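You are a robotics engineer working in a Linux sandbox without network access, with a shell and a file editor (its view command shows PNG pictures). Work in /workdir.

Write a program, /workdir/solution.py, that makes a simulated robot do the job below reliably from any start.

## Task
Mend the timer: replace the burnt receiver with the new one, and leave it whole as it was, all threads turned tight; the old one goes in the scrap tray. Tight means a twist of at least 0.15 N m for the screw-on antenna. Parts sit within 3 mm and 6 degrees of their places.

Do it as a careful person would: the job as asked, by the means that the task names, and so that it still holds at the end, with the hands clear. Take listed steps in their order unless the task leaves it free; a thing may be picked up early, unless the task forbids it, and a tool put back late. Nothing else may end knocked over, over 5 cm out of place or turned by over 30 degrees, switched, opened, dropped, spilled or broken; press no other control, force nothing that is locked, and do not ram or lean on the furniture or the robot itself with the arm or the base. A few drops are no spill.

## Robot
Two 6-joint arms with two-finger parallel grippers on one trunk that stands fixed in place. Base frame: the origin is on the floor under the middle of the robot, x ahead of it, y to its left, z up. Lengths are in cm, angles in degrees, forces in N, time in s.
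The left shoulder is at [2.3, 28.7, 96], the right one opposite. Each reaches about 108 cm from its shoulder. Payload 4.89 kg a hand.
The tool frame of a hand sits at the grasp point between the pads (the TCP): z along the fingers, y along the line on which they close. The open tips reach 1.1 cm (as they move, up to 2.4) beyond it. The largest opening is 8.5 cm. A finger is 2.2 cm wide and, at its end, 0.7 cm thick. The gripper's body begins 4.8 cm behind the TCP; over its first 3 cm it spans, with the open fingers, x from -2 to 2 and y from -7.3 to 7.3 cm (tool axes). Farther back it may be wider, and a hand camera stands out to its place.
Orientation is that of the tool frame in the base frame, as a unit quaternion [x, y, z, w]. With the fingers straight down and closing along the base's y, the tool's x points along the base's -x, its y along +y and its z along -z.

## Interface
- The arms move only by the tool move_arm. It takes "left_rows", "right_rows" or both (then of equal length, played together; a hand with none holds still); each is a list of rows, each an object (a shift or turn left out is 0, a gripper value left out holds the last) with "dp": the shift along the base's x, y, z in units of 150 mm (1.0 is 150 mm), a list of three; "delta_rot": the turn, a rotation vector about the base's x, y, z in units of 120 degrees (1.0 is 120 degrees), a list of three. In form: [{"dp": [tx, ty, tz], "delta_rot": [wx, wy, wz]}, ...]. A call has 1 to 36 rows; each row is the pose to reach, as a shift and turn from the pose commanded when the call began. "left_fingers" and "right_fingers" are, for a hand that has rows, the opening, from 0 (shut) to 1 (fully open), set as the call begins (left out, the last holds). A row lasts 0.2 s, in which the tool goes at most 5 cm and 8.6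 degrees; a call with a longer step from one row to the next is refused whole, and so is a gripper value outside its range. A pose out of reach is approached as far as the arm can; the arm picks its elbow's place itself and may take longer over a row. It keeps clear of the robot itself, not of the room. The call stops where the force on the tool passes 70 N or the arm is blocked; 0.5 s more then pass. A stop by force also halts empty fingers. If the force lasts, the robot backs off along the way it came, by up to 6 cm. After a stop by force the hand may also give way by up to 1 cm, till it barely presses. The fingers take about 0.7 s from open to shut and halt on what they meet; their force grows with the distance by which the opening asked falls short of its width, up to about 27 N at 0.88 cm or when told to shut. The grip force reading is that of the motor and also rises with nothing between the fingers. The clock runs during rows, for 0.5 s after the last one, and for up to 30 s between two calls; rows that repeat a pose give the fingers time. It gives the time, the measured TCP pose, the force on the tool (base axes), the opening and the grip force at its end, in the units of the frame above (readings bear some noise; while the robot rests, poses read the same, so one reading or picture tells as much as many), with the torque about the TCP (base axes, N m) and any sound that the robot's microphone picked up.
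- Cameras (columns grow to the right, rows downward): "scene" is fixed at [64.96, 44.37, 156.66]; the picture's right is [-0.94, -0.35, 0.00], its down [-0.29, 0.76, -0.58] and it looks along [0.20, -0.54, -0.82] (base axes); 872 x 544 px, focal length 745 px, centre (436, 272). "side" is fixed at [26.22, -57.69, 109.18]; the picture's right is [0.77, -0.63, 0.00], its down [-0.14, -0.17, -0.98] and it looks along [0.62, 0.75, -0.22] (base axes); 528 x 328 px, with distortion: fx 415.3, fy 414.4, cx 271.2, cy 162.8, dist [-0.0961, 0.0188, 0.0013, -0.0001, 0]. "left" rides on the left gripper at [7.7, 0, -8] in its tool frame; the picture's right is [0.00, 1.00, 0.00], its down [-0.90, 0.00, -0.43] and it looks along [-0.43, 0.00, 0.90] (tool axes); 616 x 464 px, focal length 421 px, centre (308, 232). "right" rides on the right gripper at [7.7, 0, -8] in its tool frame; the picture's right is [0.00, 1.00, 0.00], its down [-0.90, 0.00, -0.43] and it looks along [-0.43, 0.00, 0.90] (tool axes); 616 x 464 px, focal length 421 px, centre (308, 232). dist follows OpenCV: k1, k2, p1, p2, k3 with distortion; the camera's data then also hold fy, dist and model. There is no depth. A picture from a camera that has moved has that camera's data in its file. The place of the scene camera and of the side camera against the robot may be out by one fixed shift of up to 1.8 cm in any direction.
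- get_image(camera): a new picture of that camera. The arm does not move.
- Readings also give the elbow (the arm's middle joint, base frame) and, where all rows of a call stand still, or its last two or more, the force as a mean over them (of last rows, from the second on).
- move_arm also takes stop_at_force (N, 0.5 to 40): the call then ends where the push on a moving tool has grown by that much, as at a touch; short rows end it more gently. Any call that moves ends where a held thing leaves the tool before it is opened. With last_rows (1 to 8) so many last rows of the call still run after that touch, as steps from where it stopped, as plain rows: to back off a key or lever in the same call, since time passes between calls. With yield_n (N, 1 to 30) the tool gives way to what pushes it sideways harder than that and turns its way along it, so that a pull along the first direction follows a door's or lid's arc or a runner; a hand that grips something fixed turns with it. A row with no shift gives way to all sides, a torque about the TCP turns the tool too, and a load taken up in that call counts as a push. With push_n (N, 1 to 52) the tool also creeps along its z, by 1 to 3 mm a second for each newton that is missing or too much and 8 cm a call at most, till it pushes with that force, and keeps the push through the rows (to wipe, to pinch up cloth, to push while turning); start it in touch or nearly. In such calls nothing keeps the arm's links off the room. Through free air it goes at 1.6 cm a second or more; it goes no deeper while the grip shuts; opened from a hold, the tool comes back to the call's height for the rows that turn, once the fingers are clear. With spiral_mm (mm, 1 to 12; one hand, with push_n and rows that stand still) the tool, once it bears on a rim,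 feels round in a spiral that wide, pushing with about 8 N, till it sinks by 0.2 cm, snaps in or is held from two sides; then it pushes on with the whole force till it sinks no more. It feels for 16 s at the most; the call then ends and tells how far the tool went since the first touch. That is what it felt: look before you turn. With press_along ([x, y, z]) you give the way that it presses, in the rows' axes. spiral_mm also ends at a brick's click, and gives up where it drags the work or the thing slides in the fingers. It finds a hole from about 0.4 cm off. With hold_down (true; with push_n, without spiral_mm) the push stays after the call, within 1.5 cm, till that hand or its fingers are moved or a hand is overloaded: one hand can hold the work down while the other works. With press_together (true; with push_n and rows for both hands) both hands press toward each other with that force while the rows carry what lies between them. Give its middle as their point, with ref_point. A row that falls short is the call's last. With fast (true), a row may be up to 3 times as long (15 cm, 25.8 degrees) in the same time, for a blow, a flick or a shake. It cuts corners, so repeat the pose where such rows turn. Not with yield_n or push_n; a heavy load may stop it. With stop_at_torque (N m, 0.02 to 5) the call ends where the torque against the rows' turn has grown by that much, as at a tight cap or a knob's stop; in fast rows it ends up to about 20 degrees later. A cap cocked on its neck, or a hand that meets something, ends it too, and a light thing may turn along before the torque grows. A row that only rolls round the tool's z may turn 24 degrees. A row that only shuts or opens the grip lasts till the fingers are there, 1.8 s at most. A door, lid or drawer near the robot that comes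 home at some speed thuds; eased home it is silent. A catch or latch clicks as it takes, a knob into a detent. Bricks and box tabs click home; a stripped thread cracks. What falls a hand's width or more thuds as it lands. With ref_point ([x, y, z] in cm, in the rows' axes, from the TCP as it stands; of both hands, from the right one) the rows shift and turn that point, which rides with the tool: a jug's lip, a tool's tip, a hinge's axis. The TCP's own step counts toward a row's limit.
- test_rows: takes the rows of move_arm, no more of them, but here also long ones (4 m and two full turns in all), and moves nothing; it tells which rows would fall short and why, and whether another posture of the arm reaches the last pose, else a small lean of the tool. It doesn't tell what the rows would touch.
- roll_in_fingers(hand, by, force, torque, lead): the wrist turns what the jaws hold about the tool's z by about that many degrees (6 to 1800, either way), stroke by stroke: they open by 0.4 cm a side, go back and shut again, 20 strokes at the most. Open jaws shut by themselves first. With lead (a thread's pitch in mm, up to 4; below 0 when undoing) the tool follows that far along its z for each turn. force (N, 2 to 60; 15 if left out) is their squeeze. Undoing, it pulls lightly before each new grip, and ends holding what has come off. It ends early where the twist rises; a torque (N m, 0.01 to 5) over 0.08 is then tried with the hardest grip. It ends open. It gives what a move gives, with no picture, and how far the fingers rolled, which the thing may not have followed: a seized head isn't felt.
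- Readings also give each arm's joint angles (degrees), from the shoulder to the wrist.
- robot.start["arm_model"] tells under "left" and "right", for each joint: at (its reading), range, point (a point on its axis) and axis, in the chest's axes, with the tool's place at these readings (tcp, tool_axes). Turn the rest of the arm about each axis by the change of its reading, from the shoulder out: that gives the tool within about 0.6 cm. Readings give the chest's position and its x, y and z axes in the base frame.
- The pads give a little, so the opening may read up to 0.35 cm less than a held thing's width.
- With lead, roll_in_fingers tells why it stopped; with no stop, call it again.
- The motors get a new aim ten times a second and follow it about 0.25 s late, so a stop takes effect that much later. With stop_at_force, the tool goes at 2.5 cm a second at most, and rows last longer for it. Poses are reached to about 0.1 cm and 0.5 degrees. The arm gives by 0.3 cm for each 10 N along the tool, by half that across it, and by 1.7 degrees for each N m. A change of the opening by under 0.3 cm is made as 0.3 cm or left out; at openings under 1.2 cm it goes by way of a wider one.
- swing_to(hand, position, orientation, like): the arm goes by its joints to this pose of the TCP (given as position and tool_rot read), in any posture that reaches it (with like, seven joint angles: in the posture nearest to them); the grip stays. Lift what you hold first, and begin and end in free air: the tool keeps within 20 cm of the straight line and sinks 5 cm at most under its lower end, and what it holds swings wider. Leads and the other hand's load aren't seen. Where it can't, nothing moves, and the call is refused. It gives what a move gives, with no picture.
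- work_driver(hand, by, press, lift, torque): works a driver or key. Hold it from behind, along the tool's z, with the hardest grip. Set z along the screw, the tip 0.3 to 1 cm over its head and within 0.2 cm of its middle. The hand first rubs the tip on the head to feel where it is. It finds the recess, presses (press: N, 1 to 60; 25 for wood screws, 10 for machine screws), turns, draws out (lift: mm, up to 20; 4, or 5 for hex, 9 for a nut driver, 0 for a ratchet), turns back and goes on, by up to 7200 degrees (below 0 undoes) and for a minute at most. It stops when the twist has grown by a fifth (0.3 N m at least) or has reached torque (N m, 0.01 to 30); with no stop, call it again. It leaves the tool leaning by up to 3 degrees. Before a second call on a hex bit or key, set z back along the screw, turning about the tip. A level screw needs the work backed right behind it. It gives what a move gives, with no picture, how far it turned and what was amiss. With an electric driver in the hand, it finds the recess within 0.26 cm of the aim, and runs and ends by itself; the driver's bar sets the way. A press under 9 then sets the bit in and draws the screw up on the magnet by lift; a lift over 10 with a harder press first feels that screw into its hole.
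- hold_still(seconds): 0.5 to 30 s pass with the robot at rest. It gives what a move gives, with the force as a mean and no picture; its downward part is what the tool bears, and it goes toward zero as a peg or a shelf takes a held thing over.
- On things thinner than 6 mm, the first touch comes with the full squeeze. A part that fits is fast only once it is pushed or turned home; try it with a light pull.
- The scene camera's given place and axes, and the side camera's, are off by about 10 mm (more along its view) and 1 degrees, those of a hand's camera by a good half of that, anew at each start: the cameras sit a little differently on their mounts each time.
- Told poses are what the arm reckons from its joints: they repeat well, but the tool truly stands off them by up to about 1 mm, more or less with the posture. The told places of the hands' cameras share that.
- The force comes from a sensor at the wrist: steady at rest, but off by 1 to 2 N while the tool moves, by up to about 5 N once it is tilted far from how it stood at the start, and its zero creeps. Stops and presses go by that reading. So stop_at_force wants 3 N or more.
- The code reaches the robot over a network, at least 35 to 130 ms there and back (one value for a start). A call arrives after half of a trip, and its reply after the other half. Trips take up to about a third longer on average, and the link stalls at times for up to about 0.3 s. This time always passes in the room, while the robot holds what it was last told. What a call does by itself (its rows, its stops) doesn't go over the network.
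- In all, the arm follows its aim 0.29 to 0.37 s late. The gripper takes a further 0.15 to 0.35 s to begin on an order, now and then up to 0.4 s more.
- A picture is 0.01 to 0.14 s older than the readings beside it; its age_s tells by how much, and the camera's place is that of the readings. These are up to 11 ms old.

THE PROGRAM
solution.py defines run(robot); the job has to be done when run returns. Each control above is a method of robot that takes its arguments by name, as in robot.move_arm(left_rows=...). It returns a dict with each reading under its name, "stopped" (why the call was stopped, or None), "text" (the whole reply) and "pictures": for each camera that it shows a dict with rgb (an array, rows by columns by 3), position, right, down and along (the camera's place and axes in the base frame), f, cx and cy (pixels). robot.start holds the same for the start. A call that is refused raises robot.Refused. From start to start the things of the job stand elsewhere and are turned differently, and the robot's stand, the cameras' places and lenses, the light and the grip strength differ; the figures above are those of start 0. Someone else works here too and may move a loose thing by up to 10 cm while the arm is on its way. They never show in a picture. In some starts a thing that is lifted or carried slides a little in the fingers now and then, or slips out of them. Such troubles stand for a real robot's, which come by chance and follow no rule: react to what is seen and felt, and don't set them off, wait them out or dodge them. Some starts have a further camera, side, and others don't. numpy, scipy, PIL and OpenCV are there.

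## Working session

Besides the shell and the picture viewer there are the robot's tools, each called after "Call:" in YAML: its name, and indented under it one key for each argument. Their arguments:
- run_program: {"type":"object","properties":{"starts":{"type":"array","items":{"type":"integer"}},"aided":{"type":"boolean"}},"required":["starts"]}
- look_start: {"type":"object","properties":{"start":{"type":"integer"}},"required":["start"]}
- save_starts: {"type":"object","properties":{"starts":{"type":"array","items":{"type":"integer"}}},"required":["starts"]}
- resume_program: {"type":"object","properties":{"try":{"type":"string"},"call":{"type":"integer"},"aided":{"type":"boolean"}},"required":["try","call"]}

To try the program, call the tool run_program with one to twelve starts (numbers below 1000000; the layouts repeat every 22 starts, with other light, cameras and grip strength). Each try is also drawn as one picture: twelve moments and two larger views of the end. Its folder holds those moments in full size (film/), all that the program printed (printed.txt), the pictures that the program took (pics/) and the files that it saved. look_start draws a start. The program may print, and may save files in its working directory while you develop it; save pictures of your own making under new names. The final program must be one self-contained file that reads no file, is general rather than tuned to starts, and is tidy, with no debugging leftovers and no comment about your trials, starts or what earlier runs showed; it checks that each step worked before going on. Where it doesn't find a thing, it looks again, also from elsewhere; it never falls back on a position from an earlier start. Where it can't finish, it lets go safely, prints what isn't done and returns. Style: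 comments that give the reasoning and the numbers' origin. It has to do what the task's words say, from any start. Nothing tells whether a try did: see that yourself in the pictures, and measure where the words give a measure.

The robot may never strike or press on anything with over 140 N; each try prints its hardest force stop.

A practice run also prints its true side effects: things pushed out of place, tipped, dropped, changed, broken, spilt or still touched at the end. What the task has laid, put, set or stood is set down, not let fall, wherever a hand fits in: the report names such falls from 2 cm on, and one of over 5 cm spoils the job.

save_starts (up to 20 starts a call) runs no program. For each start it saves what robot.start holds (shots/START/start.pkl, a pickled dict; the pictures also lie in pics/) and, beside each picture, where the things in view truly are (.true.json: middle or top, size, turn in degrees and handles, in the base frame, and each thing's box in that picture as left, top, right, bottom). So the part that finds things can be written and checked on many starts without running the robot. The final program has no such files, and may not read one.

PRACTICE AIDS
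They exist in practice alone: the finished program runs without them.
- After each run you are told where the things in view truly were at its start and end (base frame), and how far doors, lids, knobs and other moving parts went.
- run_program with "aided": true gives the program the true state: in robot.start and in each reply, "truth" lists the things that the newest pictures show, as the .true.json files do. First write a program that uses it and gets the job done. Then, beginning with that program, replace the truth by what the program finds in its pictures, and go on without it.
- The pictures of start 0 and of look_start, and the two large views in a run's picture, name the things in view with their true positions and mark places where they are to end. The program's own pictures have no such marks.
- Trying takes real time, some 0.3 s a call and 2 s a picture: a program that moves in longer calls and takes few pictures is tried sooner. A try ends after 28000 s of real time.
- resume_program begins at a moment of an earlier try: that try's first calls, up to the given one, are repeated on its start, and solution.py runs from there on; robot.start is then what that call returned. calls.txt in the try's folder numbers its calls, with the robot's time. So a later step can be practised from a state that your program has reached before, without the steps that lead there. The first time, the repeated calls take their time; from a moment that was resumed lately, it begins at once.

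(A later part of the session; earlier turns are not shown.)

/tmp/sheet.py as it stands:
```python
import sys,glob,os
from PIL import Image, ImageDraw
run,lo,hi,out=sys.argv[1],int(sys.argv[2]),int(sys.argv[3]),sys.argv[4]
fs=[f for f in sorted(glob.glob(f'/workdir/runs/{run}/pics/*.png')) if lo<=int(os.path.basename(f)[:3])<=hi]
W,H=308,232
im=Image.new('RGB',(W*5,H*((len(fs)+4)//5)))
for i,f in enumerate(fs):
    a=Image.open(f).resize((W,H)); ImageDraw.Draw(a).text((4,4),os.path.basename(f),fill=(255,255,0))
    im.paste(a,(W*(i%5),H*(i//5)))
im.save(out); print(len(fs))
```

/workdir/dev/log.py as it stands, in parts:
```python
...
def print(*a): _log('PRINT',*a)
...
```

View /tmp/a.png

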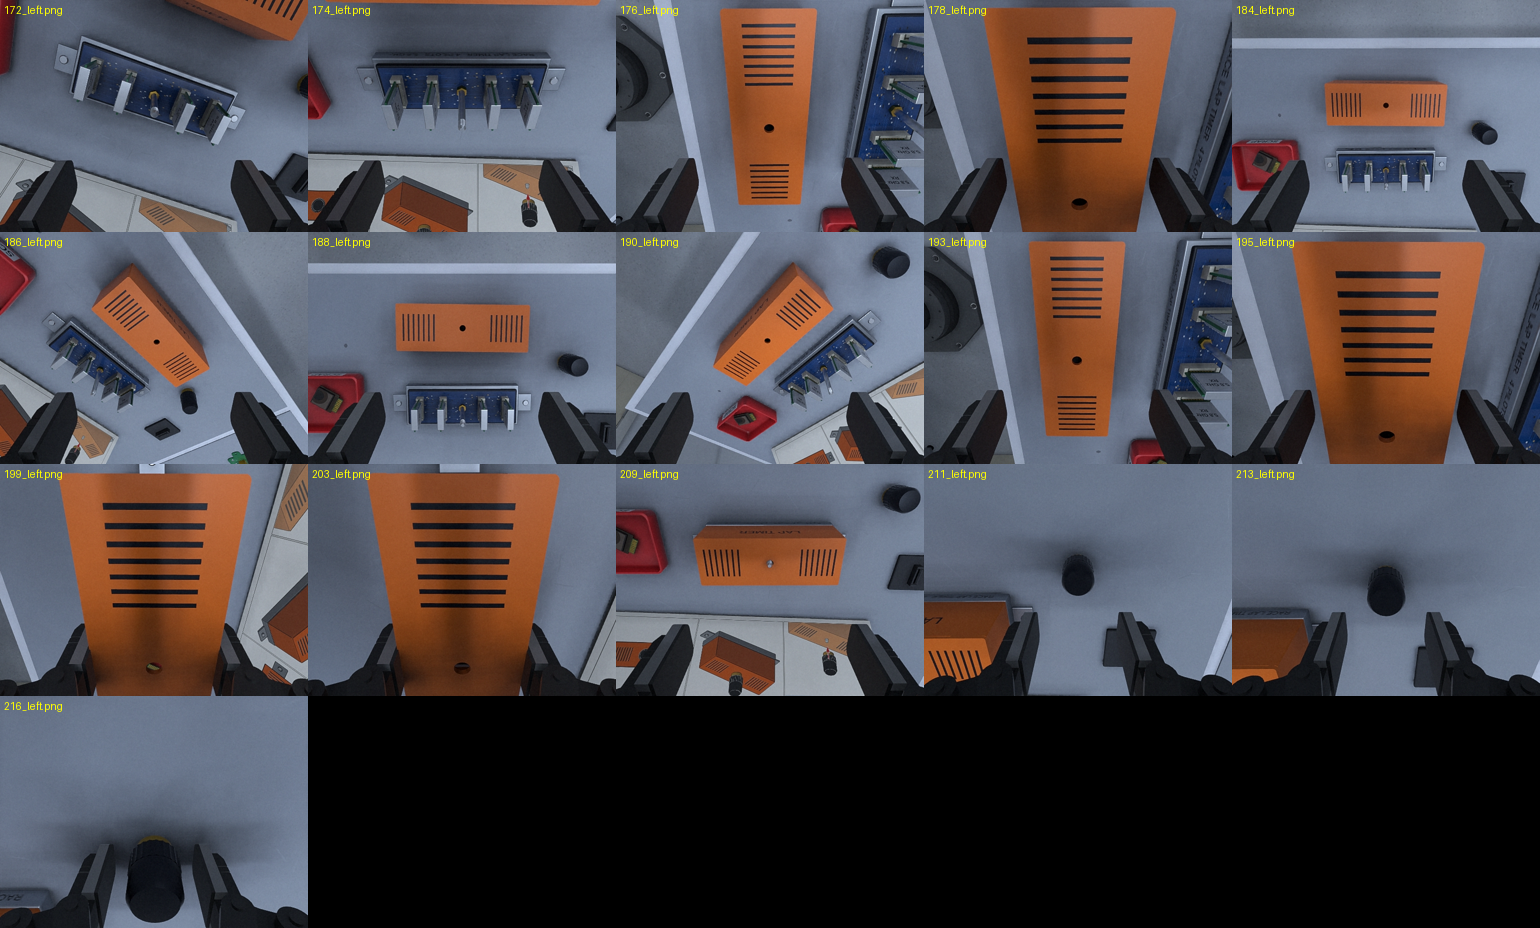

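View /tmp/b.png

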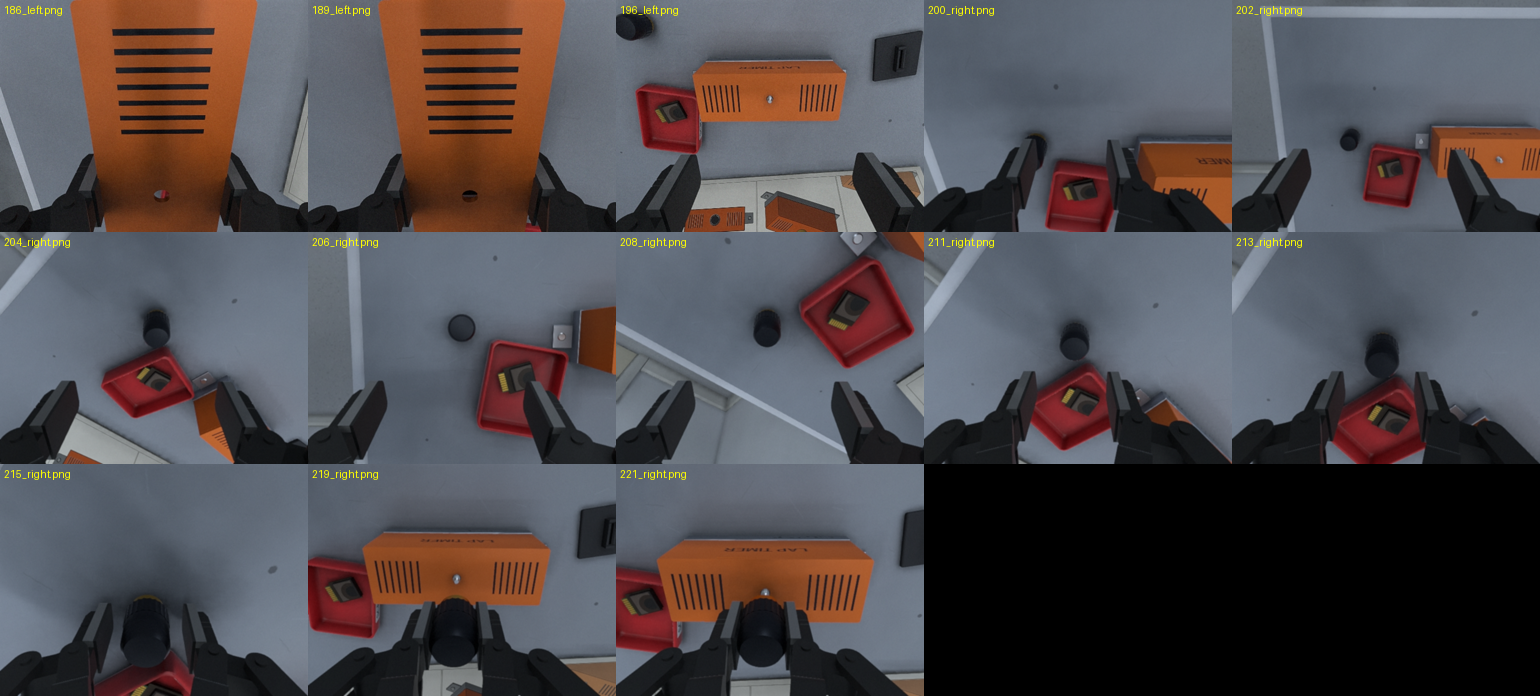

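Call:
run_program:
  starts: [5001,17342,28813,40404,73195,101996,250007,333338,480009,612340,777771,900002]

```text
start 5001: the program ran to its end; ended at 429 s after 226 calls; force stops 0; side effects: none; picture: runs/034_start5001/film.png
truly, at the start (base frame, cm): timer cover middle [82.5, 5.0, 78.0], turned -90.0 degrees; receiver middle [89.6, 24.5, 76.7], turned -53.0 degrees; screw-on antenna middle [82.5, 5.0, 82.6], turned -90.0 degrees; scrap tray top [72.8, 12.1, 74.4], turned -176.0 degrees; scrap tray middle [72.8, 12.1, 75.2], turned -176.0 degrees; knurled nut middle [72.0, 47.7, 74.6], turned -90.0 degrees; card holder middle [89.6, 24.5, 74.7], turned -53.0 degrees; knurled nut middle [72.0, 53.3, 74.6], turned -90.0 degrees
truly, at the end (base frame, cm): timer cover middle [82.6, 5.0, 78.0], turned -90.0 degrees; receiver middle [82.5, 2.4, 78.1], turned -90.0 degrees; screw-on antenna middle [82.5, 5.0, 82.6], turned -16.0 degrees; burnt receiver middle [72.9, 12.0, 74.8], turned -51.0 degrees; scrap tray top [72.8, 12.1, 74.4], turned -176.0 degrees; knurled nut middle [72.0, 47.7, 74.6], turned -90.0 degrees
The timer is mended.

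start 17342: the program ran to its end; ended at 441 s after 237 calls; force stops 0; side effects: none; picture: runs/034_start17342/film.png
truly, at the start (base frame, cm): timer cover middle [82.5, 5.0, 78.0], turned -90.0 degrees; receiver middle [69.9, 23.9, 76.7], turned -111.0 degrees; screw-on antenna middle [82.5, 5.0, 82.6], turned -90.0 degrees; scrap tray top [82.0, -14.0, 74.4], turned -90.0 degrees; card holder middle [69.9, 23.9, 74.7], turned -111.0 degrees; scrap tray middle [82.0, -14.0, 75.2], turned -90.0 degrees; knurled nut middle [72.0, 47.7, 74.6], turned -90.0 degrees; knurled nut middle [72.0, 53.3, 74.6], turned -90.0 degrees
truly, at the end (base frame, cm): timer cover middle [82.5, 5.0, 78.0], turned -90.0 degrees; receiver middle [82.5, 2.4, 78.1], turned -90.0 degrees; screw-on antenna middle [82.5, 5.0, 82.6], turned 2.0 degrees; burnt receiver middle [82.3, -13.6, 74.8], turned -120.0 degrees; scrap tray top [82.0, -14.0, 74.4], turned -90.0 degrees
Again, since the antenna is not where it was.
The timer is mended.

start 28813: the program ran to its end; ended at 25 s after 14 calls; force stops 0; side effects: none; picture: runs/034_start28813/film.png
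truly, at the start (base frame, cm): timer cover middle [87.5, 15.0, 78.0], turned -90.0 degrees; receiver middle [77.5, 27.8, 76.7], turned -96.0 degrees; screw-on antenna middle [87.5, 15.0, 82.6], turned -90.0 degrees; scrap tray top [78.7, 16.3, 74.4], turned -94.0 degrees; card holder middle [77.5, 27.8, 74.7], turned -96.0 degrees
truly, at the end (base frame, cm): timer cover middle [87.5, 15.0, 78.0], turned -90.0 degrees; receiver middle [77.5, 27.8, 76.7], turned -96.0 degrees; screw-on antenna middle [87.5, 15.0, 82.6], turned -90.0 degrees; scrap tray top [78.7, 16.3, 74.4], turned -94.0 degrees
Stopped, since there is no free place for the cover. Not done: unscrewing the antenna, lifting off the cover, telling which receiver is burnt, scrapping the burnt receiver, plugging in the new receiver, putting the cover back, screwing the antenna tight.

start 40404: the program ran to its end; ended at 459 s after 243 calls; force stops 0; side effects: none; picture: runs/034_start40404/film.png
truly, at the start (base frame, cm): timer cover middle [77.5, 10.0, 78.0], turned -90.0 degrees; receiver middle [68.1, 22.4, 76.7], turned -80.0 degrees; screw-on antenna middle [77.5, 10.0, 82.6], turned -90.0 degrees; scrap tray top [78.8, -5.6, 74.4], turned -172.0 degrees; scrap tray middle [78.8, -5.6, 75.2], turned -172.0 degrees; card holder middle [68.1, 22.4, 74.7], turned -80.0 degrees; knurled nut middle [67.0, 52.7, 74.6], turned -90.0 degrees
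truly, at the end (base frame, cm): timer cover middle [77.5, 10.0, 78.0], turned -90.0 degrees; receiver middle [77.5, 7.4, 78.1], turned -90.0 degrees; screw-on antenna middle [77.5, 10.0, 82.6], turned -22.0 degrees; burnt receiver middle [79.5, -5.3, 74.8], turned -112.0 degrees; scrap tray top [78.8, -5.6, 74.4], turned -172.0 degrees
Again, since the cover slipped out.
The timer is mended.

start 73195: the program ran to its end; ended at 419 s after 226 calls; force stops 0; side effects: none; picture: runs/034_start73195/film.png
truly, at the start (base frame, cm): timer cover middle [77.5, 0.0, 78.0], turned -90.0 degrees; receiver middle [74.6, 16.3, 76.7], turned -80.0 degrees; screw-on antenna middle [77.5, 0.0, 82.6], turned -90.0 degrees; scrap tray top [83.1, -14.0, 74.4], turned 170.0 degrees; card holder middle [74.6, 16.3, 74.7], turned -80.0 degrees; knurled nut middle [67.0, 42.7, 74.6], turned -90.0 degrees; scrap tray middle [83.1, -14.0, 75.2], turned 170.0 degrees; knurled nut middle [67.0, 48.3, 74.6], turned -90.0 degrees
truly, at the end (base frame, cm): timer cover middle [77.5, -0.1, 78.0], turned -90.0 degrees; receiver middle [77.5, 5.8, 78.1], turned -90.0 degrees; receiver middle [77.5, -2.6, 78.1], turned -91.0 degrees; screw-on antenna middle [77.5, 0.0, 82.6], turned -14.0 degrees; burnt receiver middle [83.4, -13.9, 74.8], turned -61.0 degrees; scrap tray top [83.1, -14.0, 74.4], turned 170.0 degrees; knurled nut middle [67.0, 42.7, 74.6], turned -90.0 degrees; knurled nut middle [67.0, 48.3, 74.6], turned -90.0 degrees
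The timer is mended.

start 101996: the program ran to its end; ended at 434 s after 225 calls; force stops 0; side effects: none; picture: runs/034_start101996/film.png
truly, at the start (base frame, cm): timer cover middle [87.5, 5.0, 78.0], turned -90.0 degrees; receiver middle [76.0, 24.9, 76.7], turned -78.0 degrees; screw-on antenna middle [87.5, 5.0, 82.6], turned -90.0 degrees; scrap tray top [87.0, -14.0, 74.4], turned -90.0 degrees; card holder middle [76.0, 24.9, 74.7], turned -78.0 degrees; scrap tray middle [87.0, -14.0, 75.2], turned -90.0 degrees
truly, at the end (base frame, cm): timer cover middle [87.6, 4.9, 78.0], turned -90.0 degrees; receiver middle [87.5, 2.4, 78.1], turned -90.0 degrees; screw-on antenna middle [87.5, 5.0, 82.6], turned -13.0 degrees; burnt receiver middle [87.6, -13.2, 74.8], turned -174.0 degrees; scrap tray top [87.0, -14.0, 74.4], turned -90.0 degrees
The timer is mended.

start 250007: the program ran to its end; ended at 429 s after 225 calls; force stops 0; side effects: none; picture: runs/034_start250007/film.png
truly, at the start (base frame, cm): timer cover middle [87.5, 5.0, 78.0], turned -90.0 degrees; receiver middle [77.6, 16.1, 76.7], turned -85.0 degrees; screw-on antenna middle [87.5, 5.0, 82.6], turned -90.0 degrees; scrap tray top [87.0, -14.0, 74.4], turned -90.0 degrees; card holder middle [77.6, 16.1, 74.7], turned -85.0 degrees; scrap tray middle [87.0, -14.0, 75.2], turned -90.0 degrees
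truly, at the end (base frame, cm): timer cover middle [87.5, 5.0, 78.0], turned -90.0 degrees; receiver middle [87.5, 2.4, 78.1], turned -90.0 degrees; screw-on antenna middle [87.5, 5.0, 82.6], turned -15.0 degrees; burnt receiver middle [87.3, -13.5, 74.8], turned -124.0 degrees; scrap tray top [87.0, -14.0, 74.4], turned -90.0 degrees
The timer is mended.

start 333338: the program ran to its end; ended at 504 s after 246 calls; force stops 0; side effects: none; picture: runs/034_start333338/film.png
truly, at the start (base frame, cm): timer cover middle [77.5, 10.0, 78.0], turned -90.0 degrees; receiver middle [70.0, 21.1, 76.7], turned -89.0 degrees; screw-on antenna middle [77.5, 10.0, 82.6], turned -90.0 degrees; scrap tray top [77.0, -9.0, 74.4], turned -90.0 degrees; card holder middle [70.0, 21.1, 74.7], turned -89.0 degrees; knurled nut middle [67.0, 52.7, 74.6], turned -90.0 degrees; scrap tray middle [77.0, -9.0, 75.2], turned -90.0 degrees; knurled nut middle [67.0, 58.3, 74.6], turned -90.0 degrees; contact board middle [75.5, 55.5, 74.8], turned -96.0 degrees
truly, at the end (base frame, cm): timer cover middle [77.5, 10.0, 78.0], turned -90.0 degrees; receiver middle [77.5, 7.4, 78.1], turned -90.0 degrees; screw-on antenna middle [77.5, 10.0, 82.6], turned -22.0 degrees; burnt receiver middle [76.7, -9.7, 74.8], turned -120.0 degrees; scrap tray top [77.0, -9.0, 74.4], turned -90.0 degrees; knurled nut middle [67.0, 52.7, 74.6], turned -90.0 degrees; knurled nut middle [67.0, 58.3, 74.6], turned -90.0 degrees
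Again, since the cover slipped out.
The timer is mended.

start 480009: the program ran to its end; ended at 433 s after 226 calls; force stops 0; side effects: none; picture: runs/034_start480009/film.png
truly, at the start (base frame, cm): timer cover middle [87.5, -5.0, 78.0], turned -90.0 degrees; receiver middle [81.7, 11.6, 76.7], turned -74.0 degrees; screw-on antenna middle [87.5, -5.0, 82.6], turned -90.0 degrees; scrap tray top [87.0, -24.0, 74.4], turned -90.0 degrees; knurled nut middle [77.0, 37.7, 74.6], turned -90.0 degrees; knurled nut middle [77.0, 43.3, 74.6], turned -90.0 degrees; scrap tray middle [87.0, -24.0, 75.2], turned -90.0 degrees; card holder middle [81.7, 11.6, 74.7], turned -74.0 degrees; contact board middle [85.5, 40.5, 74.8], turned -96.0 degrees
truly, at the end (base frame, cm): timer cover middle [87.6, -4.9, 78.0], turned -90.0 degrees; receiver middle [87.5, 0.8, 78.1], turned -90.0 degrees; receiver middle [87.5, -7.6, 78.1], turned -90.0 degrees; screw-on antenna middle [87.5, -5.0, 82.6], turned -49.0 degrees; burnt receiver middle [87.0, -25.4, 74.8], turned -94.0 degrees; scrap tray top [87.0, -24.0, 74.4], turned -90.0 degrees
The timer is mended.

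start 612340: the program ran to its end; ended at 382 s after 213 calls; force stops 0; side effects: none; picture: runs/034_start612340/film.png
truly, at the start (base frame, cm): timer cover middle [69.0, -47.7, 78.0], turned -135.0 degrees; receiver middle [73.4, -32.3, 76.7], turned -129.0 degrees; screw-on antenna middle [69.0, -47.7, 82.6], turned -135.0 degrees; scrap tray top [59.6, -42.3, 74.4], turned 92.0 degrees; scrap tray middle [59.6, -42.3, 75.2], turned 92.0 degrees; lap timer leaflet middle [78.2, -61.7, 87.3], turned -129.0 degrees
truly, at the end (base frame, cm): timer cover middle [68.9, -47.8, 78.0], turned -135.0 degrees; receiver middle [67.1, -49.6, 78.1], turned -135.0 degrees; screw-on antenna middle [69.0, -47.7, 82.6], turned -104.0 degrees; burnt receiver middle [59.4, -42.8, 74.8], turned -118.0 degrees; scrap tray top [59.6, -42.3, 74.4], turned 92.0 degrees; scrap tray middle [59.6, -42.3, 75.2], turned 92.0 degrees
The timer is mended.

start 777771: the program ran to its end; ended at 466 s after 246 calls; force stops 0; side effects: none; picture: runs/034_start777771/film.png
truly, at the start (base frame, cm): timer cover middle [77.5, 0.0, 78.0], turned -90.0 degrees; receiver middle [64.7, 12.8, 76.7], turned -60.0 degrees; screw-on antenna middle [77.5, 0.0, 82.6], turned -90.0 degrees; scrap tray top [77.0, -19.0, 74.4], turned -90.0 degrees; card holder middle [64.7, 12.8, 74.7], turned -60.0 degrees; scrap tray middle [77.0, -19.0, 75.2], turned -90.0 degrees; knurled nut middle [67.0, 42.7, 74.6], turned -90.0 degrees; knurled nut middle [67.0, 48.3, 74.6], turned -90.0 degrees; contact board middle [75.5, 45.5, 74.8], turned -96.0 degrees
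truly, at the end (base frame, cm): timer cover middle [77.5, 0.0, 78.0], turned -90.0 degrees; receiver middle [77.5, -2.6, 78.1], turned -91.0 degrees; screw-on antenna middle [77.5, 0.0, 82.6], turned -7.0 degrees; burnt receiver middle [76.4, -20.2, 74.8], turned -121.0 degrees; scrap tray top [77.0, -19.0, 74.4], turned -90.0 degrees; knurled nut middle [67.0, 42.7, 74.6], turned -90.0 degrees; knurled nut middle [67.0, 48.3, 74.6], turned -90.0 degrees
Again, since the new receiver slipped out.
The timer is mended.

start 900002: the program ran to its end; ended at 497 s after 249 calls; force stops 0; side effects: none; picture: runs/034_start900002/film.png
truly, at the start (base frame, cm): timer cover middle [87.5, 5.0, 78.0], turned -90.0 degrees; receiver middle [76.0, 24.9, 76.7], turned -78.0 degrees; screw-on antenna middle [87.5, 5.0, 82.6], turned -90.0 degrees; scrap tray top [87.0, -14.0, 74.4], turned -90.0 degrees; card holder middle [76.0, 24.9, 74.7], turned -78.0 degrees
truly, at the end (base frame, cm): timer cover middle [87.5, 4.9, 78.0], turned -90.0 degrees; receiver middle [87.5, 2.4, 78.1], turned -89.0 degrees; screw-on antenna middle [87.5, 5.0, 82.6], turned -20.0 degrees; burnt receiver middle [87.1, -14.0, 74.8], turned 179.0 degrees; scrap tray top [87.0, -14.0, 74.4], turned -90.0 degrees
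Again, since the burnt receiver slipped out.
The timer is mended.
```

```bash
cd /workdir; python3 /tmp/sheet.py 034_start28813 0 999 /tmp/a.png; cat runs/034_start28813/calls.txt; ls dev; cat dev/cal3.py; cat dev/log.py
```

```text
10
1 3.1 s move_arm
2 5.4 s move_arm
3 5.5 s get_image
4 8.6 s move_arm
5 8.7 s get_image
6 12.5 s move_arm
7 12.6 s get_image
8 15.1 s move_arm
9 15.2 s get_image
10 17.9 s move_arm
11 17.9 s get_image
12 20.3 s move_arm
13 20.3 s get_image
14 25.2 s move_arm
aided.py
audit.py
build.sh
cal.py
cal2.py
cal3.py
core.py
core_v4.py
core_v5.py
core_v6pre.py
data.py
e1.py
e2.py
e3.py
e4.py
e5.py
e6.py
e7.py
e_v6.py
e_v7.py
ed.py
h_data.py
h_drop.py
h_slide.py
head.py
head_v6pre.py
job.py
job_v1.py
job_v2.py
job_v3.py
job_v4.py
job_v5.py
job_v6pre.py
lf.py
lf2.py
lf3.py
lf4.py
lg.sh
lib0.py
loc.py
log.py
mkexp.py
mont.py
off.py
parts.py
parts_v2.py
parts_v3.py
parts_v4.py
parts_v5.py
parts_v6pre.py
resume.py
t.py
te.py
tf.py
th.py
tl.py
ts.py
vis.py
vis_v3.py
vis_v4.py
vis_v5.py
vis_v6pre.py
exec(open('/workdir/dev/tl.py').read().split("if __name__")[0])
from multiprocessing import Pool
cv2.setNumThreads(1)
def one(run):
    rng=np.random.default_rng(1)
    R=[r for r in load(run) if r['tag']=='find_timer']; J=job(run,1); out=[]
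    tr=next(t for r in R for t in r['truth'] if t['name']=='timer cover' and 'centre' in t)
    true=frame(np.array(tr['centre'])-UP*2.6,turn(UP,tr['yaw']+90))
    for A in J.able:
        V=[]
        for r in R:
            if r['hand']==A.name: v=View(r['pic'],A); v.hand,v.width=frame(r['p'],r['R']),r['w']; V.append(v)
        for noise in (0,1.5):
            seat=true@step_of(np.r_[rng.normal(size=3)*noise,0,0,rng.normal()*noise*1.5]); A.mount=A.told_mount; sightings=[]; t0=time.process_time()
            for k in range(len(V)):
                views=V[:k+1]
                fits=[sight_cover(view,seat,2.0 if sightings else 5.0) for view in views]
                sightings=[(view,seen) for view,(share,seen) in zip(views,fits) if share>.7]
                if not sightings: break
                seat,mis=calibrate(A,sightings,seat)
            out.append(f"{run} {A.name[0]} n{noise} {len(sightings)}/{len(V)} err {seat[:3,3]-true[:3,3]} mis {mis if sightings else 9:.3f} minshare {min(f[0] for f in fits):.2f} {time.process_time()-t0:.1f}s")
    return out
if __name__=='__main__':
    runs=[os.path.basename(d) for p in sys.argv[1:] for d in sorted(glob.glob('/workdir/runs/'+p))]
    with Pool(os.cpu_count()) as P:
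        for o in P.imap(one,runs): print('\n'.join(o),flush=True)


# ---- dev only
import pickle as _pk, traceback as _tb, time as _tm, base64 as _b64, zlib as _zl
np.set_printoptions(precision=2, suppress=True, linewidth=200)
_L=[]; _REC=[]; _TR={'truth':[]}; _J={}; _TAG=['']; _N=[0]; _SNAP=[]
_RESUME=globals().get('_RESUME'); _HOOK=globals().get('_HOOK')
def _log(*a):
    _L.append(' '.join(str(x) for x in a))
_HALF={'timer cover':2.6,'receiver':1.9,'burnt receiver':1.9,'screw-on antenna':2.05,'card holder':.75,'scrap tray':1.2}
_NAME={'antenna':'screw-on antenna','cover':'timer cover','burnt receiver':'burnt receiver','new receiver':'receiver','holder':'card holder','scrap tray':'scrap tray'}
def _err(thing):
    if thing is None or thing.pose is None: return ''
    n=_NAME[thing.name]; c=apply(thing.pose,UP*_HALF[n]); ts=[t for t in _TR['truth'] if t['name']==n and 'centre' in t]
    s=f"{thing.name} at {c} yaw {heading(thing.pose[:3,0]):.1f} tilt {np.degrees(np.arccos(np.clip(thing.pose[2,2],-1,1))):.1f}"
    if not ts: return s
    t=min(ts,key=lambda t:np.linalg.norm(c-t['centre']))
    return s+f" ERR {c-t['centre']} dyaw {wrap(heading(thing.pose[:3,0])-t['yaw']-90,90):.1f} truetilt {t['tilt']}"
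_oc=Arm._call
def _call(A,rows,end,**o):
    try: return _oc(A,rows,end,**o)
    finally:
        _N[0]+=1; r=A.readings; oo={k[-12:]:(round(v,2) if not isinstance(v,list) else '') for k,v in o.items()}
        _log(f"    {A.name[0]} #{_N[0]} t{r['time']} n{len(rows)} {oo or ''} p{A.p} e{A.p-end[0]} F{A.read('mean force' if A.name+'_mean force' in r else 'force').round(1)} Mz{A.read('moment')[2]} w{A.width}",(r['stopped'] or '')[:110],r.get('heard','') or '')
Arm._call=_call
def _picture(A):
    r=A.robot.get_image(camera=A.name); v=View(r['pictures'][A.name],A); _TR['truth']=r.get('truth',[]); _N[0]+=1
    p=dict(r['pictures'][A.name]); p['rgb']=cv2.imencode('.png',p['rgb'])[1]; J=_J['job']
    _REC.append(dict(tag=_TAG[0],hand=A.name,cam=A.name,pic=p,p=A.p,R=A.R,w=A.width,truth=_TR['truth'],time=A.readings['time'],mount=A.mount,timer=A.timer,
        held=A.held and A.held.name,hold=A.hold,poses={t.name:(t.pose,t.known) for t in J.things},slot=J.slot))
    _log(f"   pic {len(_REC)-1}"); return v
Arm.picture=_picture
_SH=[]
_of=fit
def fit(*a,**k):
    r=_of(*a,**k); _SH.append(r[1]); return r
def _state(J):
    return dict(timer=J.timer,slot=J.slot,map=J.map and {k:(v.astype(np.float16) if k=='clear' else v) for k,v in J.map.__dict__.items()},able=[a.name for a in J.able],things={t.name:(t.pose,t.known) for t in J.things},
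        arms={a.name:dict(mount=a.mount,timer=a.timer,held=a.held and a.held.name,hold=a.hold,grip=a.grip and tuple(a.grip),held_width=a.held_width,aim_p=a.aim_p,aim_R=a.aim_R) for a in J.arms})
def _restore(J,S):
    J.timer,J.slot=S['timer'],S['slot']; J.map=TableMap.__new__(TableMap); J.map.__dict__.update(S['map']); J.map.clear=J.map.clear.astype(float); J.able=[a for a in J.arms if a.name in S['able']]
    for t in J.things: t.pose,t.known=S['things'][t.name]
    for a in J.arms:
        a.__dict__.update(S['arms'][a.name]); a.held=next((t for t in J.things if t.name==a.held),None); a.grip=a.grip and a.held and min(a.held.grips,key=lambda g:np.abs(g.pose-a.grip[0]).sum())
_STEPS='find_timer antenna_off cover_off spot_burnt burnt_out new_in cover_on antenna_on'.split()
def _wrap(name,after=None,top=False):
    f=getattr(Job,name,None)
    if f is None: return
    def g(J,*a,**k):
        _J['job']=J; n=len(_SH); t0=_tm.process_time()
        if name in _STEPS:
            if _RESUME and not _SNAP and _STEPS.index(name)<_STEPS.index(_RESUME['step']): return
            _SNAP.append(dict(step=name,call=_N[0],state=_state(J),start=_J['start']))
        if top: _TAG[0]=name; _log('STEP',name,[x.name for x in a if hasattr(x,'name')],f'snap {len(_SNAP)-1} call {_N[0]}')
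        try: r=f(J,*a,**k)
        except (Astray,Failed) as e:
            if not hasattr(e,'told'): e.told=1; _log('  !!',name,type(e).__name__,e,'share %.2f'%max(_SH[n:],default=0))
            raise
        if after and (x:=after(J,r,*a)) is not None: _log('  ',name,x,'share %.2f'%max(_SH[n:],default=0),'%.1fs'%(_tm.process_time()-t0))
        return r
    setattr(Job,name,g)
def _timer(T): return f"{T[:3,3]} {heading(T[:3,0]):.2f}" if T is not None else None
_DONE={'new_in':'card','cover_on':'cover','antenna_on':'antenna'}
for _n in _STEPS+['find','leave']: _wrap(_n,(lambda J,r,*a:_err(a[0])) if _n=='find' else (lambda J,r,*a,_n=_n:'RESULT '+_err(getattr(J,_DONE[_n]))) if _n in _DONE else None,top=True)
_wrap('survey',lambda J,r,A,*a:f"{A.name} {len(r)} timer {_timer(A.timer)} mount {(np.linalg.inv(A.told_mount)@A.mount)[:3,3]}")
_wrap('track',lambda J,r,A,t,*a:_err(t))
_wrap('measure_hold',lambda J,r,A,*a:f"hold {apply(A.hold,A.held.shape.middle)} "+_err(A.held))
_wrap('measure_board',lambda J,r,A,*a:_timer(A.timer))
_wrap('take',lambda J,r,A,t,g:f"{A.name} hold {apply(A.hold,A.held.shape.middle)} grip {rotvec(g.pose[:3,:3]@DOWN).round(0)} {g.opening}")
_wrap('inspect',lambda J,r,t,spot,*a:f"{t.name} spot {spot} -> share {r[0]:.2f} at {apply(r[1],t.shape.middle)} z {r[1][:3,2]}")
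_wrap('put',lambda J,r,*a:'done')
_wrap('sweep',lambda J,r,t:f"{r} to {t.middle}")
_wrap('rests',lambda J,r,*a:f"{sum(np.isfinite(c) for c,_ in r)} of {len(r)}")
_init=Job.__init__
def _jinit(J,robot):
    class F: start=_RESUME['start'] if _RESUME else robot.start
    _J['start']={k:({n:{**p,'rgb':None} for n,p in v.items()} if k=='pictures' else v) for k,v in F.start.items() if k!='truth'}
    _init(J,F); J.robot=robot
    for a in J.arms: a.robot=robot
    if _RESUME: _restore(J,_RESUME['state']); J.arms[0].readings.update(robot.hold_still(seconds=.5)); _N[0]=_RESUME['call']+1
Job.__init__=_jinit
_run=run
_print=print
def print(*a): _log('PRINT',*a)
def run(robot):
    if _HOOK: _HOOK()
    try: _run(robot)
    except SystemExit: pass
    except Exception as e:
        _log(_tb.format_exc()); _print('EXC',repr(e)[:200])
    finally:
        open('log.txt','w').write('\n'.join(_L)); _pk.dump(_REC,open('rec.pkl','wb')); _pk.dump(_SNAP,open('snap.pkl','wb'))
        _print([l.strip()[3:80] for l in _L if '!!' in l][:8],[l[6:60] for l in _L if l.startswith('PRINT')][-1:])
```

Call:
save_starts:
  starts: [28813]

```text
shots/28813: start.pkl, pics/000_scene.true.json, pics/000_right.true.json, pics/000_left.true.json, pics/000_side.true.json
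```

View /tmp/a.png

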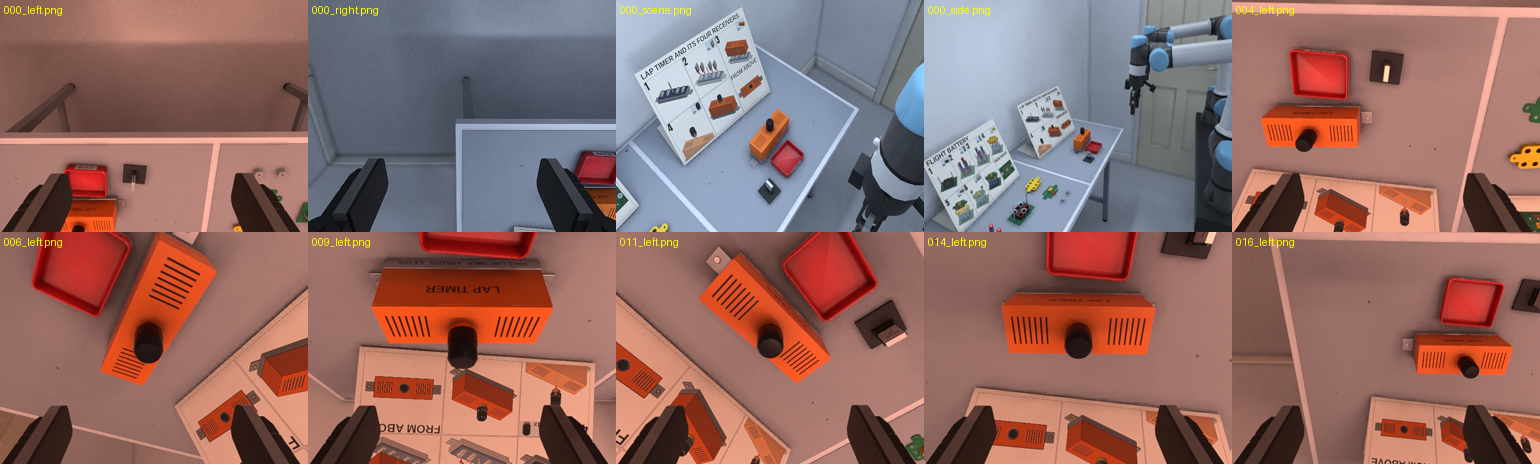

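```bash
cd /workdir; cat dev/tl.py; echo ------; cat dev/off.py | head -40; echo -----; cat runs/034_start28813/pics/003_left.json 2>/dev/null || ls runs/034_start28813/pics
```

```text
# offline: locate + plan for each DROP case.  usage: tl.py PATTERN [name]
exec(open('/workdir/dev/off.py').read())
import glob,os
sys.path.insert(0,'/workdir/dev'); from data import *
def cases(pat):
    for d in sorted(glob.glob('/workdir/runs/'+pat)):
        run=os.path.basename(d); A=None
        for l in open(d+'/log.txt'):
            if l.startswith('DROP'):
                A=A or load(run); k=int(l.split()[-1]); name=l[5:l.index(' from')]
                if len(A[k:k+3])==3: yield run,k,name,A[k:k+3]
def setup(run,R):
    J=job(run,1); r=R[0]; J.slot=r['slot']; V=[]
    for t in J.things: t.pose,t.known=r['poses'][t.name]
    for r in R:
        A=next(a for a in J.arms if a.name==r['hand']); A.timer=r['timer']; v=View(r['pic'],A); v.hand,v.width=frame(r['p'],r['R']),r['w']; v.truth=r['truth']; V.append(v)
    return J,A,V
def goals_of(J,t):
    if t is J.antenna: return ANTENNA_GRIPS,spun([(0,J.on_timer(None,SEAT_ANTENNA))],step=45)
    if t is J.cover: return COVER_GRIPS,spun([(0,J.on_timer(None,SEAT_COVER))],step=180)
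    if t is J.card: return t.grips,spun([(0,J.socket())],step=180)
    return t.grips,spun([(0,raised(J.tray.pose,.4))],[np.eye(4)]+t.stances)
def chain(J,t):
    out=[]; grips,goals=goals_of(J,t); t0=time.time()
    for _ in range(4):
        usable,places=grips,goals
        for _ in range(4):
            arm,grip,place=J.plan(t,usable,places)
            if arm: break
            usable,places=t.grips,J.rests(t,usable,places)
        else: out.append('NONE'); break
        out.append(f"{arm.name[0]} w{grip.width} c{grip.cost} ->z{place[:3,2].round(0)}")
        if places is goals: break
        t.pose=place
    return ' | '.join(out)+' %.0fs'%(time.time()-t0)
if __name__=='__main__':
  for run,k,name,R in cases(sys.argv[1]):
    if len(sys.argv)>2 and sys.argv[2] not in name: continue
    J,A,V=setup(run,R); th=next(t for t in J.things if t.name==name); t0=time.time()
    guess=apply(th.pose,UP*_HALF[_NAME[name]]); tr=min((t for v in V for t in v.truth if t['name']==_NAME[name] and 'centre' in t),key=lambda t:np.linalg.norm(t['centre']-guess))
    it=iter(V); J.look=lambda *a:next(it); J.nearest_arm=lambda p:A; J.leads=lambda t,y:[np.r_[np.array(tr['centre'][:2])+[1.5,-1],J.table+1.5]]
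    try: J.find(th)
    except Failed as e: print(run,k,e,_L[-2:]); continue
    P=th.pose
    print(run,k,name,'err',apply(P,UP*_HALF[_NAME[name]])-tr['centre'],'tilt %.0f/%d'%(np.degrees(np.arccos(P[2,2])),tr['tilt']),[l for l in _L if 'inspect' in l][-1].split('->')[1][:11],'%.0fs'%(time.time()-t0),chain(J,th),flush=True)
------
import pickle,sys,time
exec(open('/workdir/solution.py').read())
def job(run,k):
    S=pickle.load(open(f'/workdir/runs/{run}/snap.pkl','rb'))[k]
    class F: start=S['start']
    J=Job(F); _restore(J,S['state']); _J['job']=J; return J
def gs(g): return g and (rotvec(g.pose[:3,:3]@DOWN).round(0).tolist(),g.opening)
print=_print
-----
000_left.json
000_left.png
000_right.json
000_right.png
000_scene.json
000_scene.png
000_side.json
000_side.png
004_left.json
004_left.png
006_left.json
006_left.png
009_left.json
009_left.png
011_left.json
011_left.png
014_left.json
014_left.png
016_left.json
016_left.png
```

```bash
cd /workdir; cat > dev/cast.py <<'E'
import glob,os,sys,json,numpy as np,cv2
from PIL import Image
np.set_printoptions(precision=2,suppress=True,linewidth=200)
def stats(f):
    a=np.array(Image.open(f).convert('RGB')).astype(np.float32); s=cv2.GaussianBlur(a,(0,0),1.5)[::3,::3].reshape(-1,3)
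    s=s[(s.min(1)>np.percentile(s.min(1),40))&(s.max(1)<250)]; L=np.log(s+1); c=np.median(L-L.mean(1,keepdims=True),0)
    g=a.mean(2); noise=np.median(np.abs(g-cv2.medianBlur(g,3))); 
    return c,np.median(s),np.percentile(np.abs(g-cv2.GaussianBlur(g,(0,0),1.5)),60),(a.max(2)>=254).mean()
if __name__=='__main__':
    for f in sorted(glob.glob('runs/034_start28813/pics/*.png')): print(f[-13:],*stats(f))
    seen={}
    for d in glob.glob('runs/*')+glob.glob('shots/*'):
        s=d.split('start')[-1].split('/')[-1]
        if os.path.exists(d+'/pics/000_left.png'): seen[s]=d
    print(len(seen))
    for cam in ('left','right','scene','side'):
        R=[(s,*stats(f)) for s,d in seen.items() if os.path.exists(f:=f'{d}/pics/000_{cam}.png')]
        C=np.array([r[1] for r in R]); rb=C[:,0]-C[:,2]; g=C[:,1]*1.5; v=np.array([r[2] for r in R]); n=np.array([r[3] for r in R])
        print(cam,len(R))
        for nm,x in (('r-b',rb),('g',g),('val',v),('noise',n)):
            o=np.argsort(x); print('  ',nm,np.percentile(x,[0,2,10,50,90,98,100]),[R[k][0] for k in o[:3]],[R[k][0] for k in o[-3:]])
E
python3 dev/cast.py; cat runs/034_start28813/pics/004_left.json
```

```text
/000_left.png [ 0.27 -0.08 -0.19] 125.03808 0.8407655 0.012910042543663233
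000_right.png [-0.11 -0.02  0.13] 118.38245 1.2270632 0.0
000_scene.png [-0.11 -0.01  0.12] 169.22942 1.0196719 0.010749038720992985
/000_side.png [-0.08 -0.01  0.09] 172.30331 1.1292176 0.00046193643754619364
/004_left.png [ 0.25 -0.08 -0.17] 129.16586 0.8613281 0.02370339789520824
/006_left.png [ 0.25 -0.08 -0.17] 116.56328 0.8102236 0.0
/009_left.png [ 0.26 -0.08 -0.17] 125.79901 0.9758425 0.005492890729959695
/011_left.png [ 0.25 -0.08 -0.17] 122.39391 0.8669052 0.005475397447380206
/014_left.png [ 0.25 -0.08 -0.17] 116.93703 0.8013673 0.0010915808329601433
/016_left.png [ 0.25 -0.08 -0.17] 115.57231 0.8182192 0.002263630765785938
125
left 125
   r-b [-0.26 -0.24 -0.21 -0.13 -0.04  0.01  0.46] ['108', '218', '94'] ['220', '82', '28813']
   g [-0.12 -0.06 -0.05 -0.02 -0.01  0.    0.01] ['28813', '23', '10'] ['67', '22', '11']
   val [111.7  114.21 124.59 144.2  171.59 185.11 206.86] ['87', '15', '5001'] ['109', '101', '55']
   noise [0.6  0.65 0.71 1.16 1.9  2.2  2.27] ['11', '64', '97'] ['219', '207', '83']
right 125
   r-b [-0.33 -0.24 -0.19 -0.11 -0.04  0.01  0.06] ['218', '86', '24'] ['201', '73', '18']
   g [-0.08 -0.05 -0.04 -0.02 -0.    0.01  0.03] ['8', '20', '201'] ['218', '104', '202']
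   val [101.9  105.84 117.01 129.36 154.56 167.   202.86] ['94', '32', '61'] ['204', '109', '217']
   noise [0.64 0.68 0.73 1.05 1.74 2.03 2.05] ['12', '100', '777771'] ['207', '70', '3']
scene 125
   r-b [-0.3  -0.23 -0.17 -0.1  -0.01  0.02  0.05] ['73195', '76', '20'] ['105', '90', '25']
   g [-0.05 -0.04 -0.03 -0.02  0.    0.01  0.01] ['68', '200', '205'] ['29', '17', '55']
   val [122.27 125.27 138.27 156.36 178.97 190.71 201.4 ] ['13', '59', '218'] ['217', '67', '250007']
   noise [0.68 0.7  0.86 1.27 2.02 2.25 2.35] ['57', '209', '97'] ['9', '40404', '80']
side 125
   r-b [-0.24 -0.2  -0.15 -0.09 -0.03  0.01  0.03] ['480009', '14', '64'] ['214', '69', '59']
   g [-0.05 -0.04 -0.03 -0.02  0.    0.01  0.02] ['73195', '205', '34'] ['4', '64', '61']
   val [ 91.25 120.15 137.62 159.61 186.28 201.12 210.43] ['218', '59', '220'] ['55', '33', '75']
   noise [0.82 0.84 0.94 1.39 2.24 2.58 2.76] ['200', '25', '94'] ['108', '9', '202']
{"position": [69.47, 27.22, 112.72], "right": [-0.0186, 0.9998, 0.0043], "down": [0.902, 0.015, 0.4314], "along": [0.4312, 0.0118, -0.9021], "f": 421.3, "cx": 308.0, "cy": 232.0, "age_s": 0.022}
```

Call:
save_starts:
  starts: [28812,28814,31007,45220,52919,68331,81234,99017,120455,143981,167002,188340,205118,229764,247331,268890,281455,304012,327768,349901]

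```text
shots/28812: start.pkl, pics/000_scene.true.json, pics/000_right.true.json, pics/000_left.true.json, pics/000_side.true.json
shots/28814: start.pkl, pics/000_scene.true.json, pics/000_right.true.json, pics/000_left.true.json, pics/000_side.true.json
shots/31007: start.pkl, pics/000_scene.true.json, pics/000_right.true.json, pics/000_left.true.json, pics/000_side.true.json
shots/45220: start.pkl, pics/000_scene.true.json, pics/000_right.true.json, pics/000_left.true.json, pics/000_side.true.json
shots/52919: start.pkl, pics/000_scene.true.json, pics/000_right.true.json, pics/000_left.true.json, pics/000_side.true.json
shots/68331: start.pkl, pics/000_scene.true.json, pics/000_right.true.json, pics/000_left.true.json, pics/000_side.true.json
shots/81234: start.pkl, pics/000_scene.true.json, pics/000_right.true.json, pics/000_left.true.json, pics/000_side.true.json
shots/99017: start.pkl, pics/000_scene.true.json, pics/000_right.true.json, pics/000_left.true.json, pics/000_side.true.json
shots/120455: start.pkl, pics/000_scene.true.json, pics/000_right.true.json, pics/000_left.true.json, pics/000_side.true.json
shots/143981: start.pkl, pics/000_scene.true.json, pics/000_right.true.json, pics/000_left.true.json, pics/000_side.true.json
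shots/167002: start.pkl, pics/000_scene.true.json, pics/000_right.true.json, pics/000_left.true.json, pics/000_side.true.json
shots/188340: start.pkl, pics/000_scene.true.json, pics/000_right.true.json, pics/000_left.true.json, pics/000_side.true.json
shots/205118: start.pkl, pics/000_scene.true.json, pics/000_right.true.json, pics/000_left.true.json, pics/000_side.true.json
shots/229764: start.pkl, pics/000_scene.true.json, pics/000_right.true.json, pics/000_left.true.json, pics/000_side.true.json
shots/247331: start.pkl, pics/000_scene.true.json, pics/000_right.true.json, pics/000_left.true.json, pics/000_side.true.json
shots/268890: start.pkl, pics/000_scene.true.json, pics/000_right.true.json, pics/000_left.true.json, pics/000_side.true.json
shots/281455: start.pkl, pics/000_scene.true.json, pics/000_right.true.json, pics/000_left.true.json, pics/000_side.true.json
shots/304012: start.pkl, pics/000_scene.true.json, pics/000_right.true.json, pics/000_left.true.json, pics/000_side.true.json
shots/327768: start.pkl, pics/000_scene.true.json, pics/000_right.true.json, pics/000_left.true.json, pics/000_side.true.json
shots/349901: start.pkl, pics/000_scene.true.json, pics/000_right.true.json, pics/000_left.true.json, pics/000_side.true.json
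```

Call:
save_starts:
  starts: [361204,384417,402993,421876,447310,463025,489951,501672,528840,544103,567789,583346,609921,624458,648017,661392,687745,703018,729564,741207]

```text
shots/361204: start.pkl, pics/000_scene.true.json, pics/000_right.true.json, pics/000_left.true.json, pics/000_side.true.json
shots/384417: start.pkl, pics/000_scene.true.json, pics/000_right.true.json, pics/000_left.true.json, pics/000_side.true.json
shots/402993: start.pkl, pics/000_scene.true.json, pics/000_right.true.json, pics/000_left.true.json, pics/000_side.true.json
shots/421876: start.pkl, pics/000_scene.true.json, pics/000_right.true.json, pics/000_left.true.json, pics/000_side.true.json
shots/447310: start.pkl, pics/000_scene.true.json, pics/000_right.true.json, pics/000_left.true.json, pics/000_side.true.json
shots/463025: start.pkl, pics/000_scene.true.json, pics/000_right.true.json, pics/000_left.true.json, pics/000_side.true.json
shots/489951: start.pkl, pics/000_scene.true.json, pics/000_right.true.json, pics/000_left.true.json, pics/000_side.true.json
shots/501672: start.pkl, pics/000_scene.true.json, pics/000_right.true.json, pics/000_left.true.json, pics/000_side.true.json
shots/528840: start.pkl, pics/000_scene.true.json, pics/000_right.true.json, pics/000_left.true.json, pics/000_side.true.json
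shots/544103: start.pkl, pics/000_scene.true.json, pics/000_right.true.json, pics/000_left.true.json, pics/000_side.true.json
shots/567789: start.pkl, pics/000_scene.true.json, pics/000_right.true.json, pics/000_left.true.json, pics/000_side.true.json
shots/583346: start.pkl, pics/000_scene.true.json, pics/000_right.true.json, pics/000_left.true.json, pics/000_side.true.json
shots/609921: start.pkl, pics/000_scene.true.json, pics/000_right.true.json, pics/000_left.true.json, pics/000_side.true.json
shots/624458: start.pkl, pics/000_scene.true.json, pics/000_right.true.json, pics/000_left.true.json, pics/000_side.true.json
shots/648017: start.pkl, pics/000_scene.true.json, pics/000_right.true.json, pics/000_left.true.json, pics/000_side.true.json
shots/661392: start.pkl, pics/000_scene.true.json, pics/000_right.true.json, pics/000_left.true.json, pics/000_side.true.json
shots/687745: start.pkl, pics/000_scene.true.json, pics/000_right.true.json, pics/000_left.true.json, pics/000_side.true.json
shots/703018: start.pkl, pics/000_scene.true.json, pics/000_right.true.json, pics/000_left.true.json, pics/000_side.true.json
shots/729564: start.pkl, pics/000_scene.true.json, pics/000_right.true.json, pics/000_left.true.json, pics/000_side.true.json
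shots/741207: start.pkl, pics/000_scene.true.json, pics/000_right.true.json, pics/000_left.true.json, pics/000_side.true.json
```

Call:
save_starts:
  starts: [768843,783319,805576,821904,846632,862271,889015,904438,927753,943386,968120,981947,1003,1517,2288,3041,4476,6190,7735,9862]

```text
shots/768843: start.pkl, pics/000_scene.true.json, pics/000_right.true.json, pics/000_left.true.json, pics/000_side.true.json
shots/783319: start.pkl, pics/000_scene.true.json, pics/000_right.true.json, pics/000_left.true.json, pics/000_side.true.json
shots/805576: start.pkl, pics/000_scene.true.json, pics/000_right.true.json, pics/000_left.true.json, pics/000_side.true.json
shots/821904: start.pkl, pics/000_scene.true.json, pics/000_right.true.json, pics/000_left.true.json, pics/000_side.true.json
shots/846632: start.pkl, pics/000_scene.true.json, pics/000_right.true.json, pics/000_left.true.json, pics/000_side.true.json
shots/862271: start.pkl, pics/000_scene.true.json, pics/000_right.true.json, pics/000_left.true.json, pics/000_side.true.json
shots/889015: start.pkl, pics/000_scene.true.json, pics/000_right.true.json, pics/000_left.true.json, pics/000_side.true.json
shots/904438: start.pkl, pics/000_scene.true.json, pics/000_right.true.json, pics/000_left.true.json, pics/000_side.true.json
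shots/927753: start.pkl, pics/000_scene.true.json, pics/000_right.true.json, pics/000_left.true.json, pics/000_side.true.json
shots/943386: start.pkl, pics/000_scene.true.json, pics/000_right.true.json, pics/000_left.true.json, pics/000_side.true.json
shots/968120: start.pkl, pics/000_scene.true.json, pics/000_right.true.json, pics/000_left.true.json, pics/000_side.true.json
shots/981947: start.pkl, pics/000_scene.true.json, pics/000_right.true.json, pics/000_left.true.json, pics/000_side.true.json
shots/1003: start.pkl, pics/000_scene.true.json, pics/000_right.true.json, pics/000_left.true.json, pics/000_side.true.json
shots/1517: start.pkl, pics/000_scene.true.json, pics/000_right.true.json, pics/000_left.true.json, pics/000_side.true.json
shots/2288: start.pkl, pics/000_scene.true.json, pics/000_right.true.json, pics/000_left.true.json, pics/000_side.true.json
shots/3041: start.pkl, pics/000_scene.true.json, pics/000_right.true.json, pics/000_left.true.json, pics/000_side.true.json
shots/4476: start.pkl, pics/000_scene.true.json, pics/000_right.true.json, pics/000_left.true.json, pics/000_side.true.json
shots/6190: start.pkl, pics/000_scene.true.json, pics/000_right.true.json, pics/000_left.true.json, pics/000_side.true.json
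shots/7735: start.pkl, pics/000_scene.true.json, pics/000_right.true.json, pics/000_left.true.json, pics/000_side.true.json
shots/9862: start.pkl, pics/000_scene.true.json, pics/000_right.true.json, pics/000_left.true.json, pics/000_side.true.json
```

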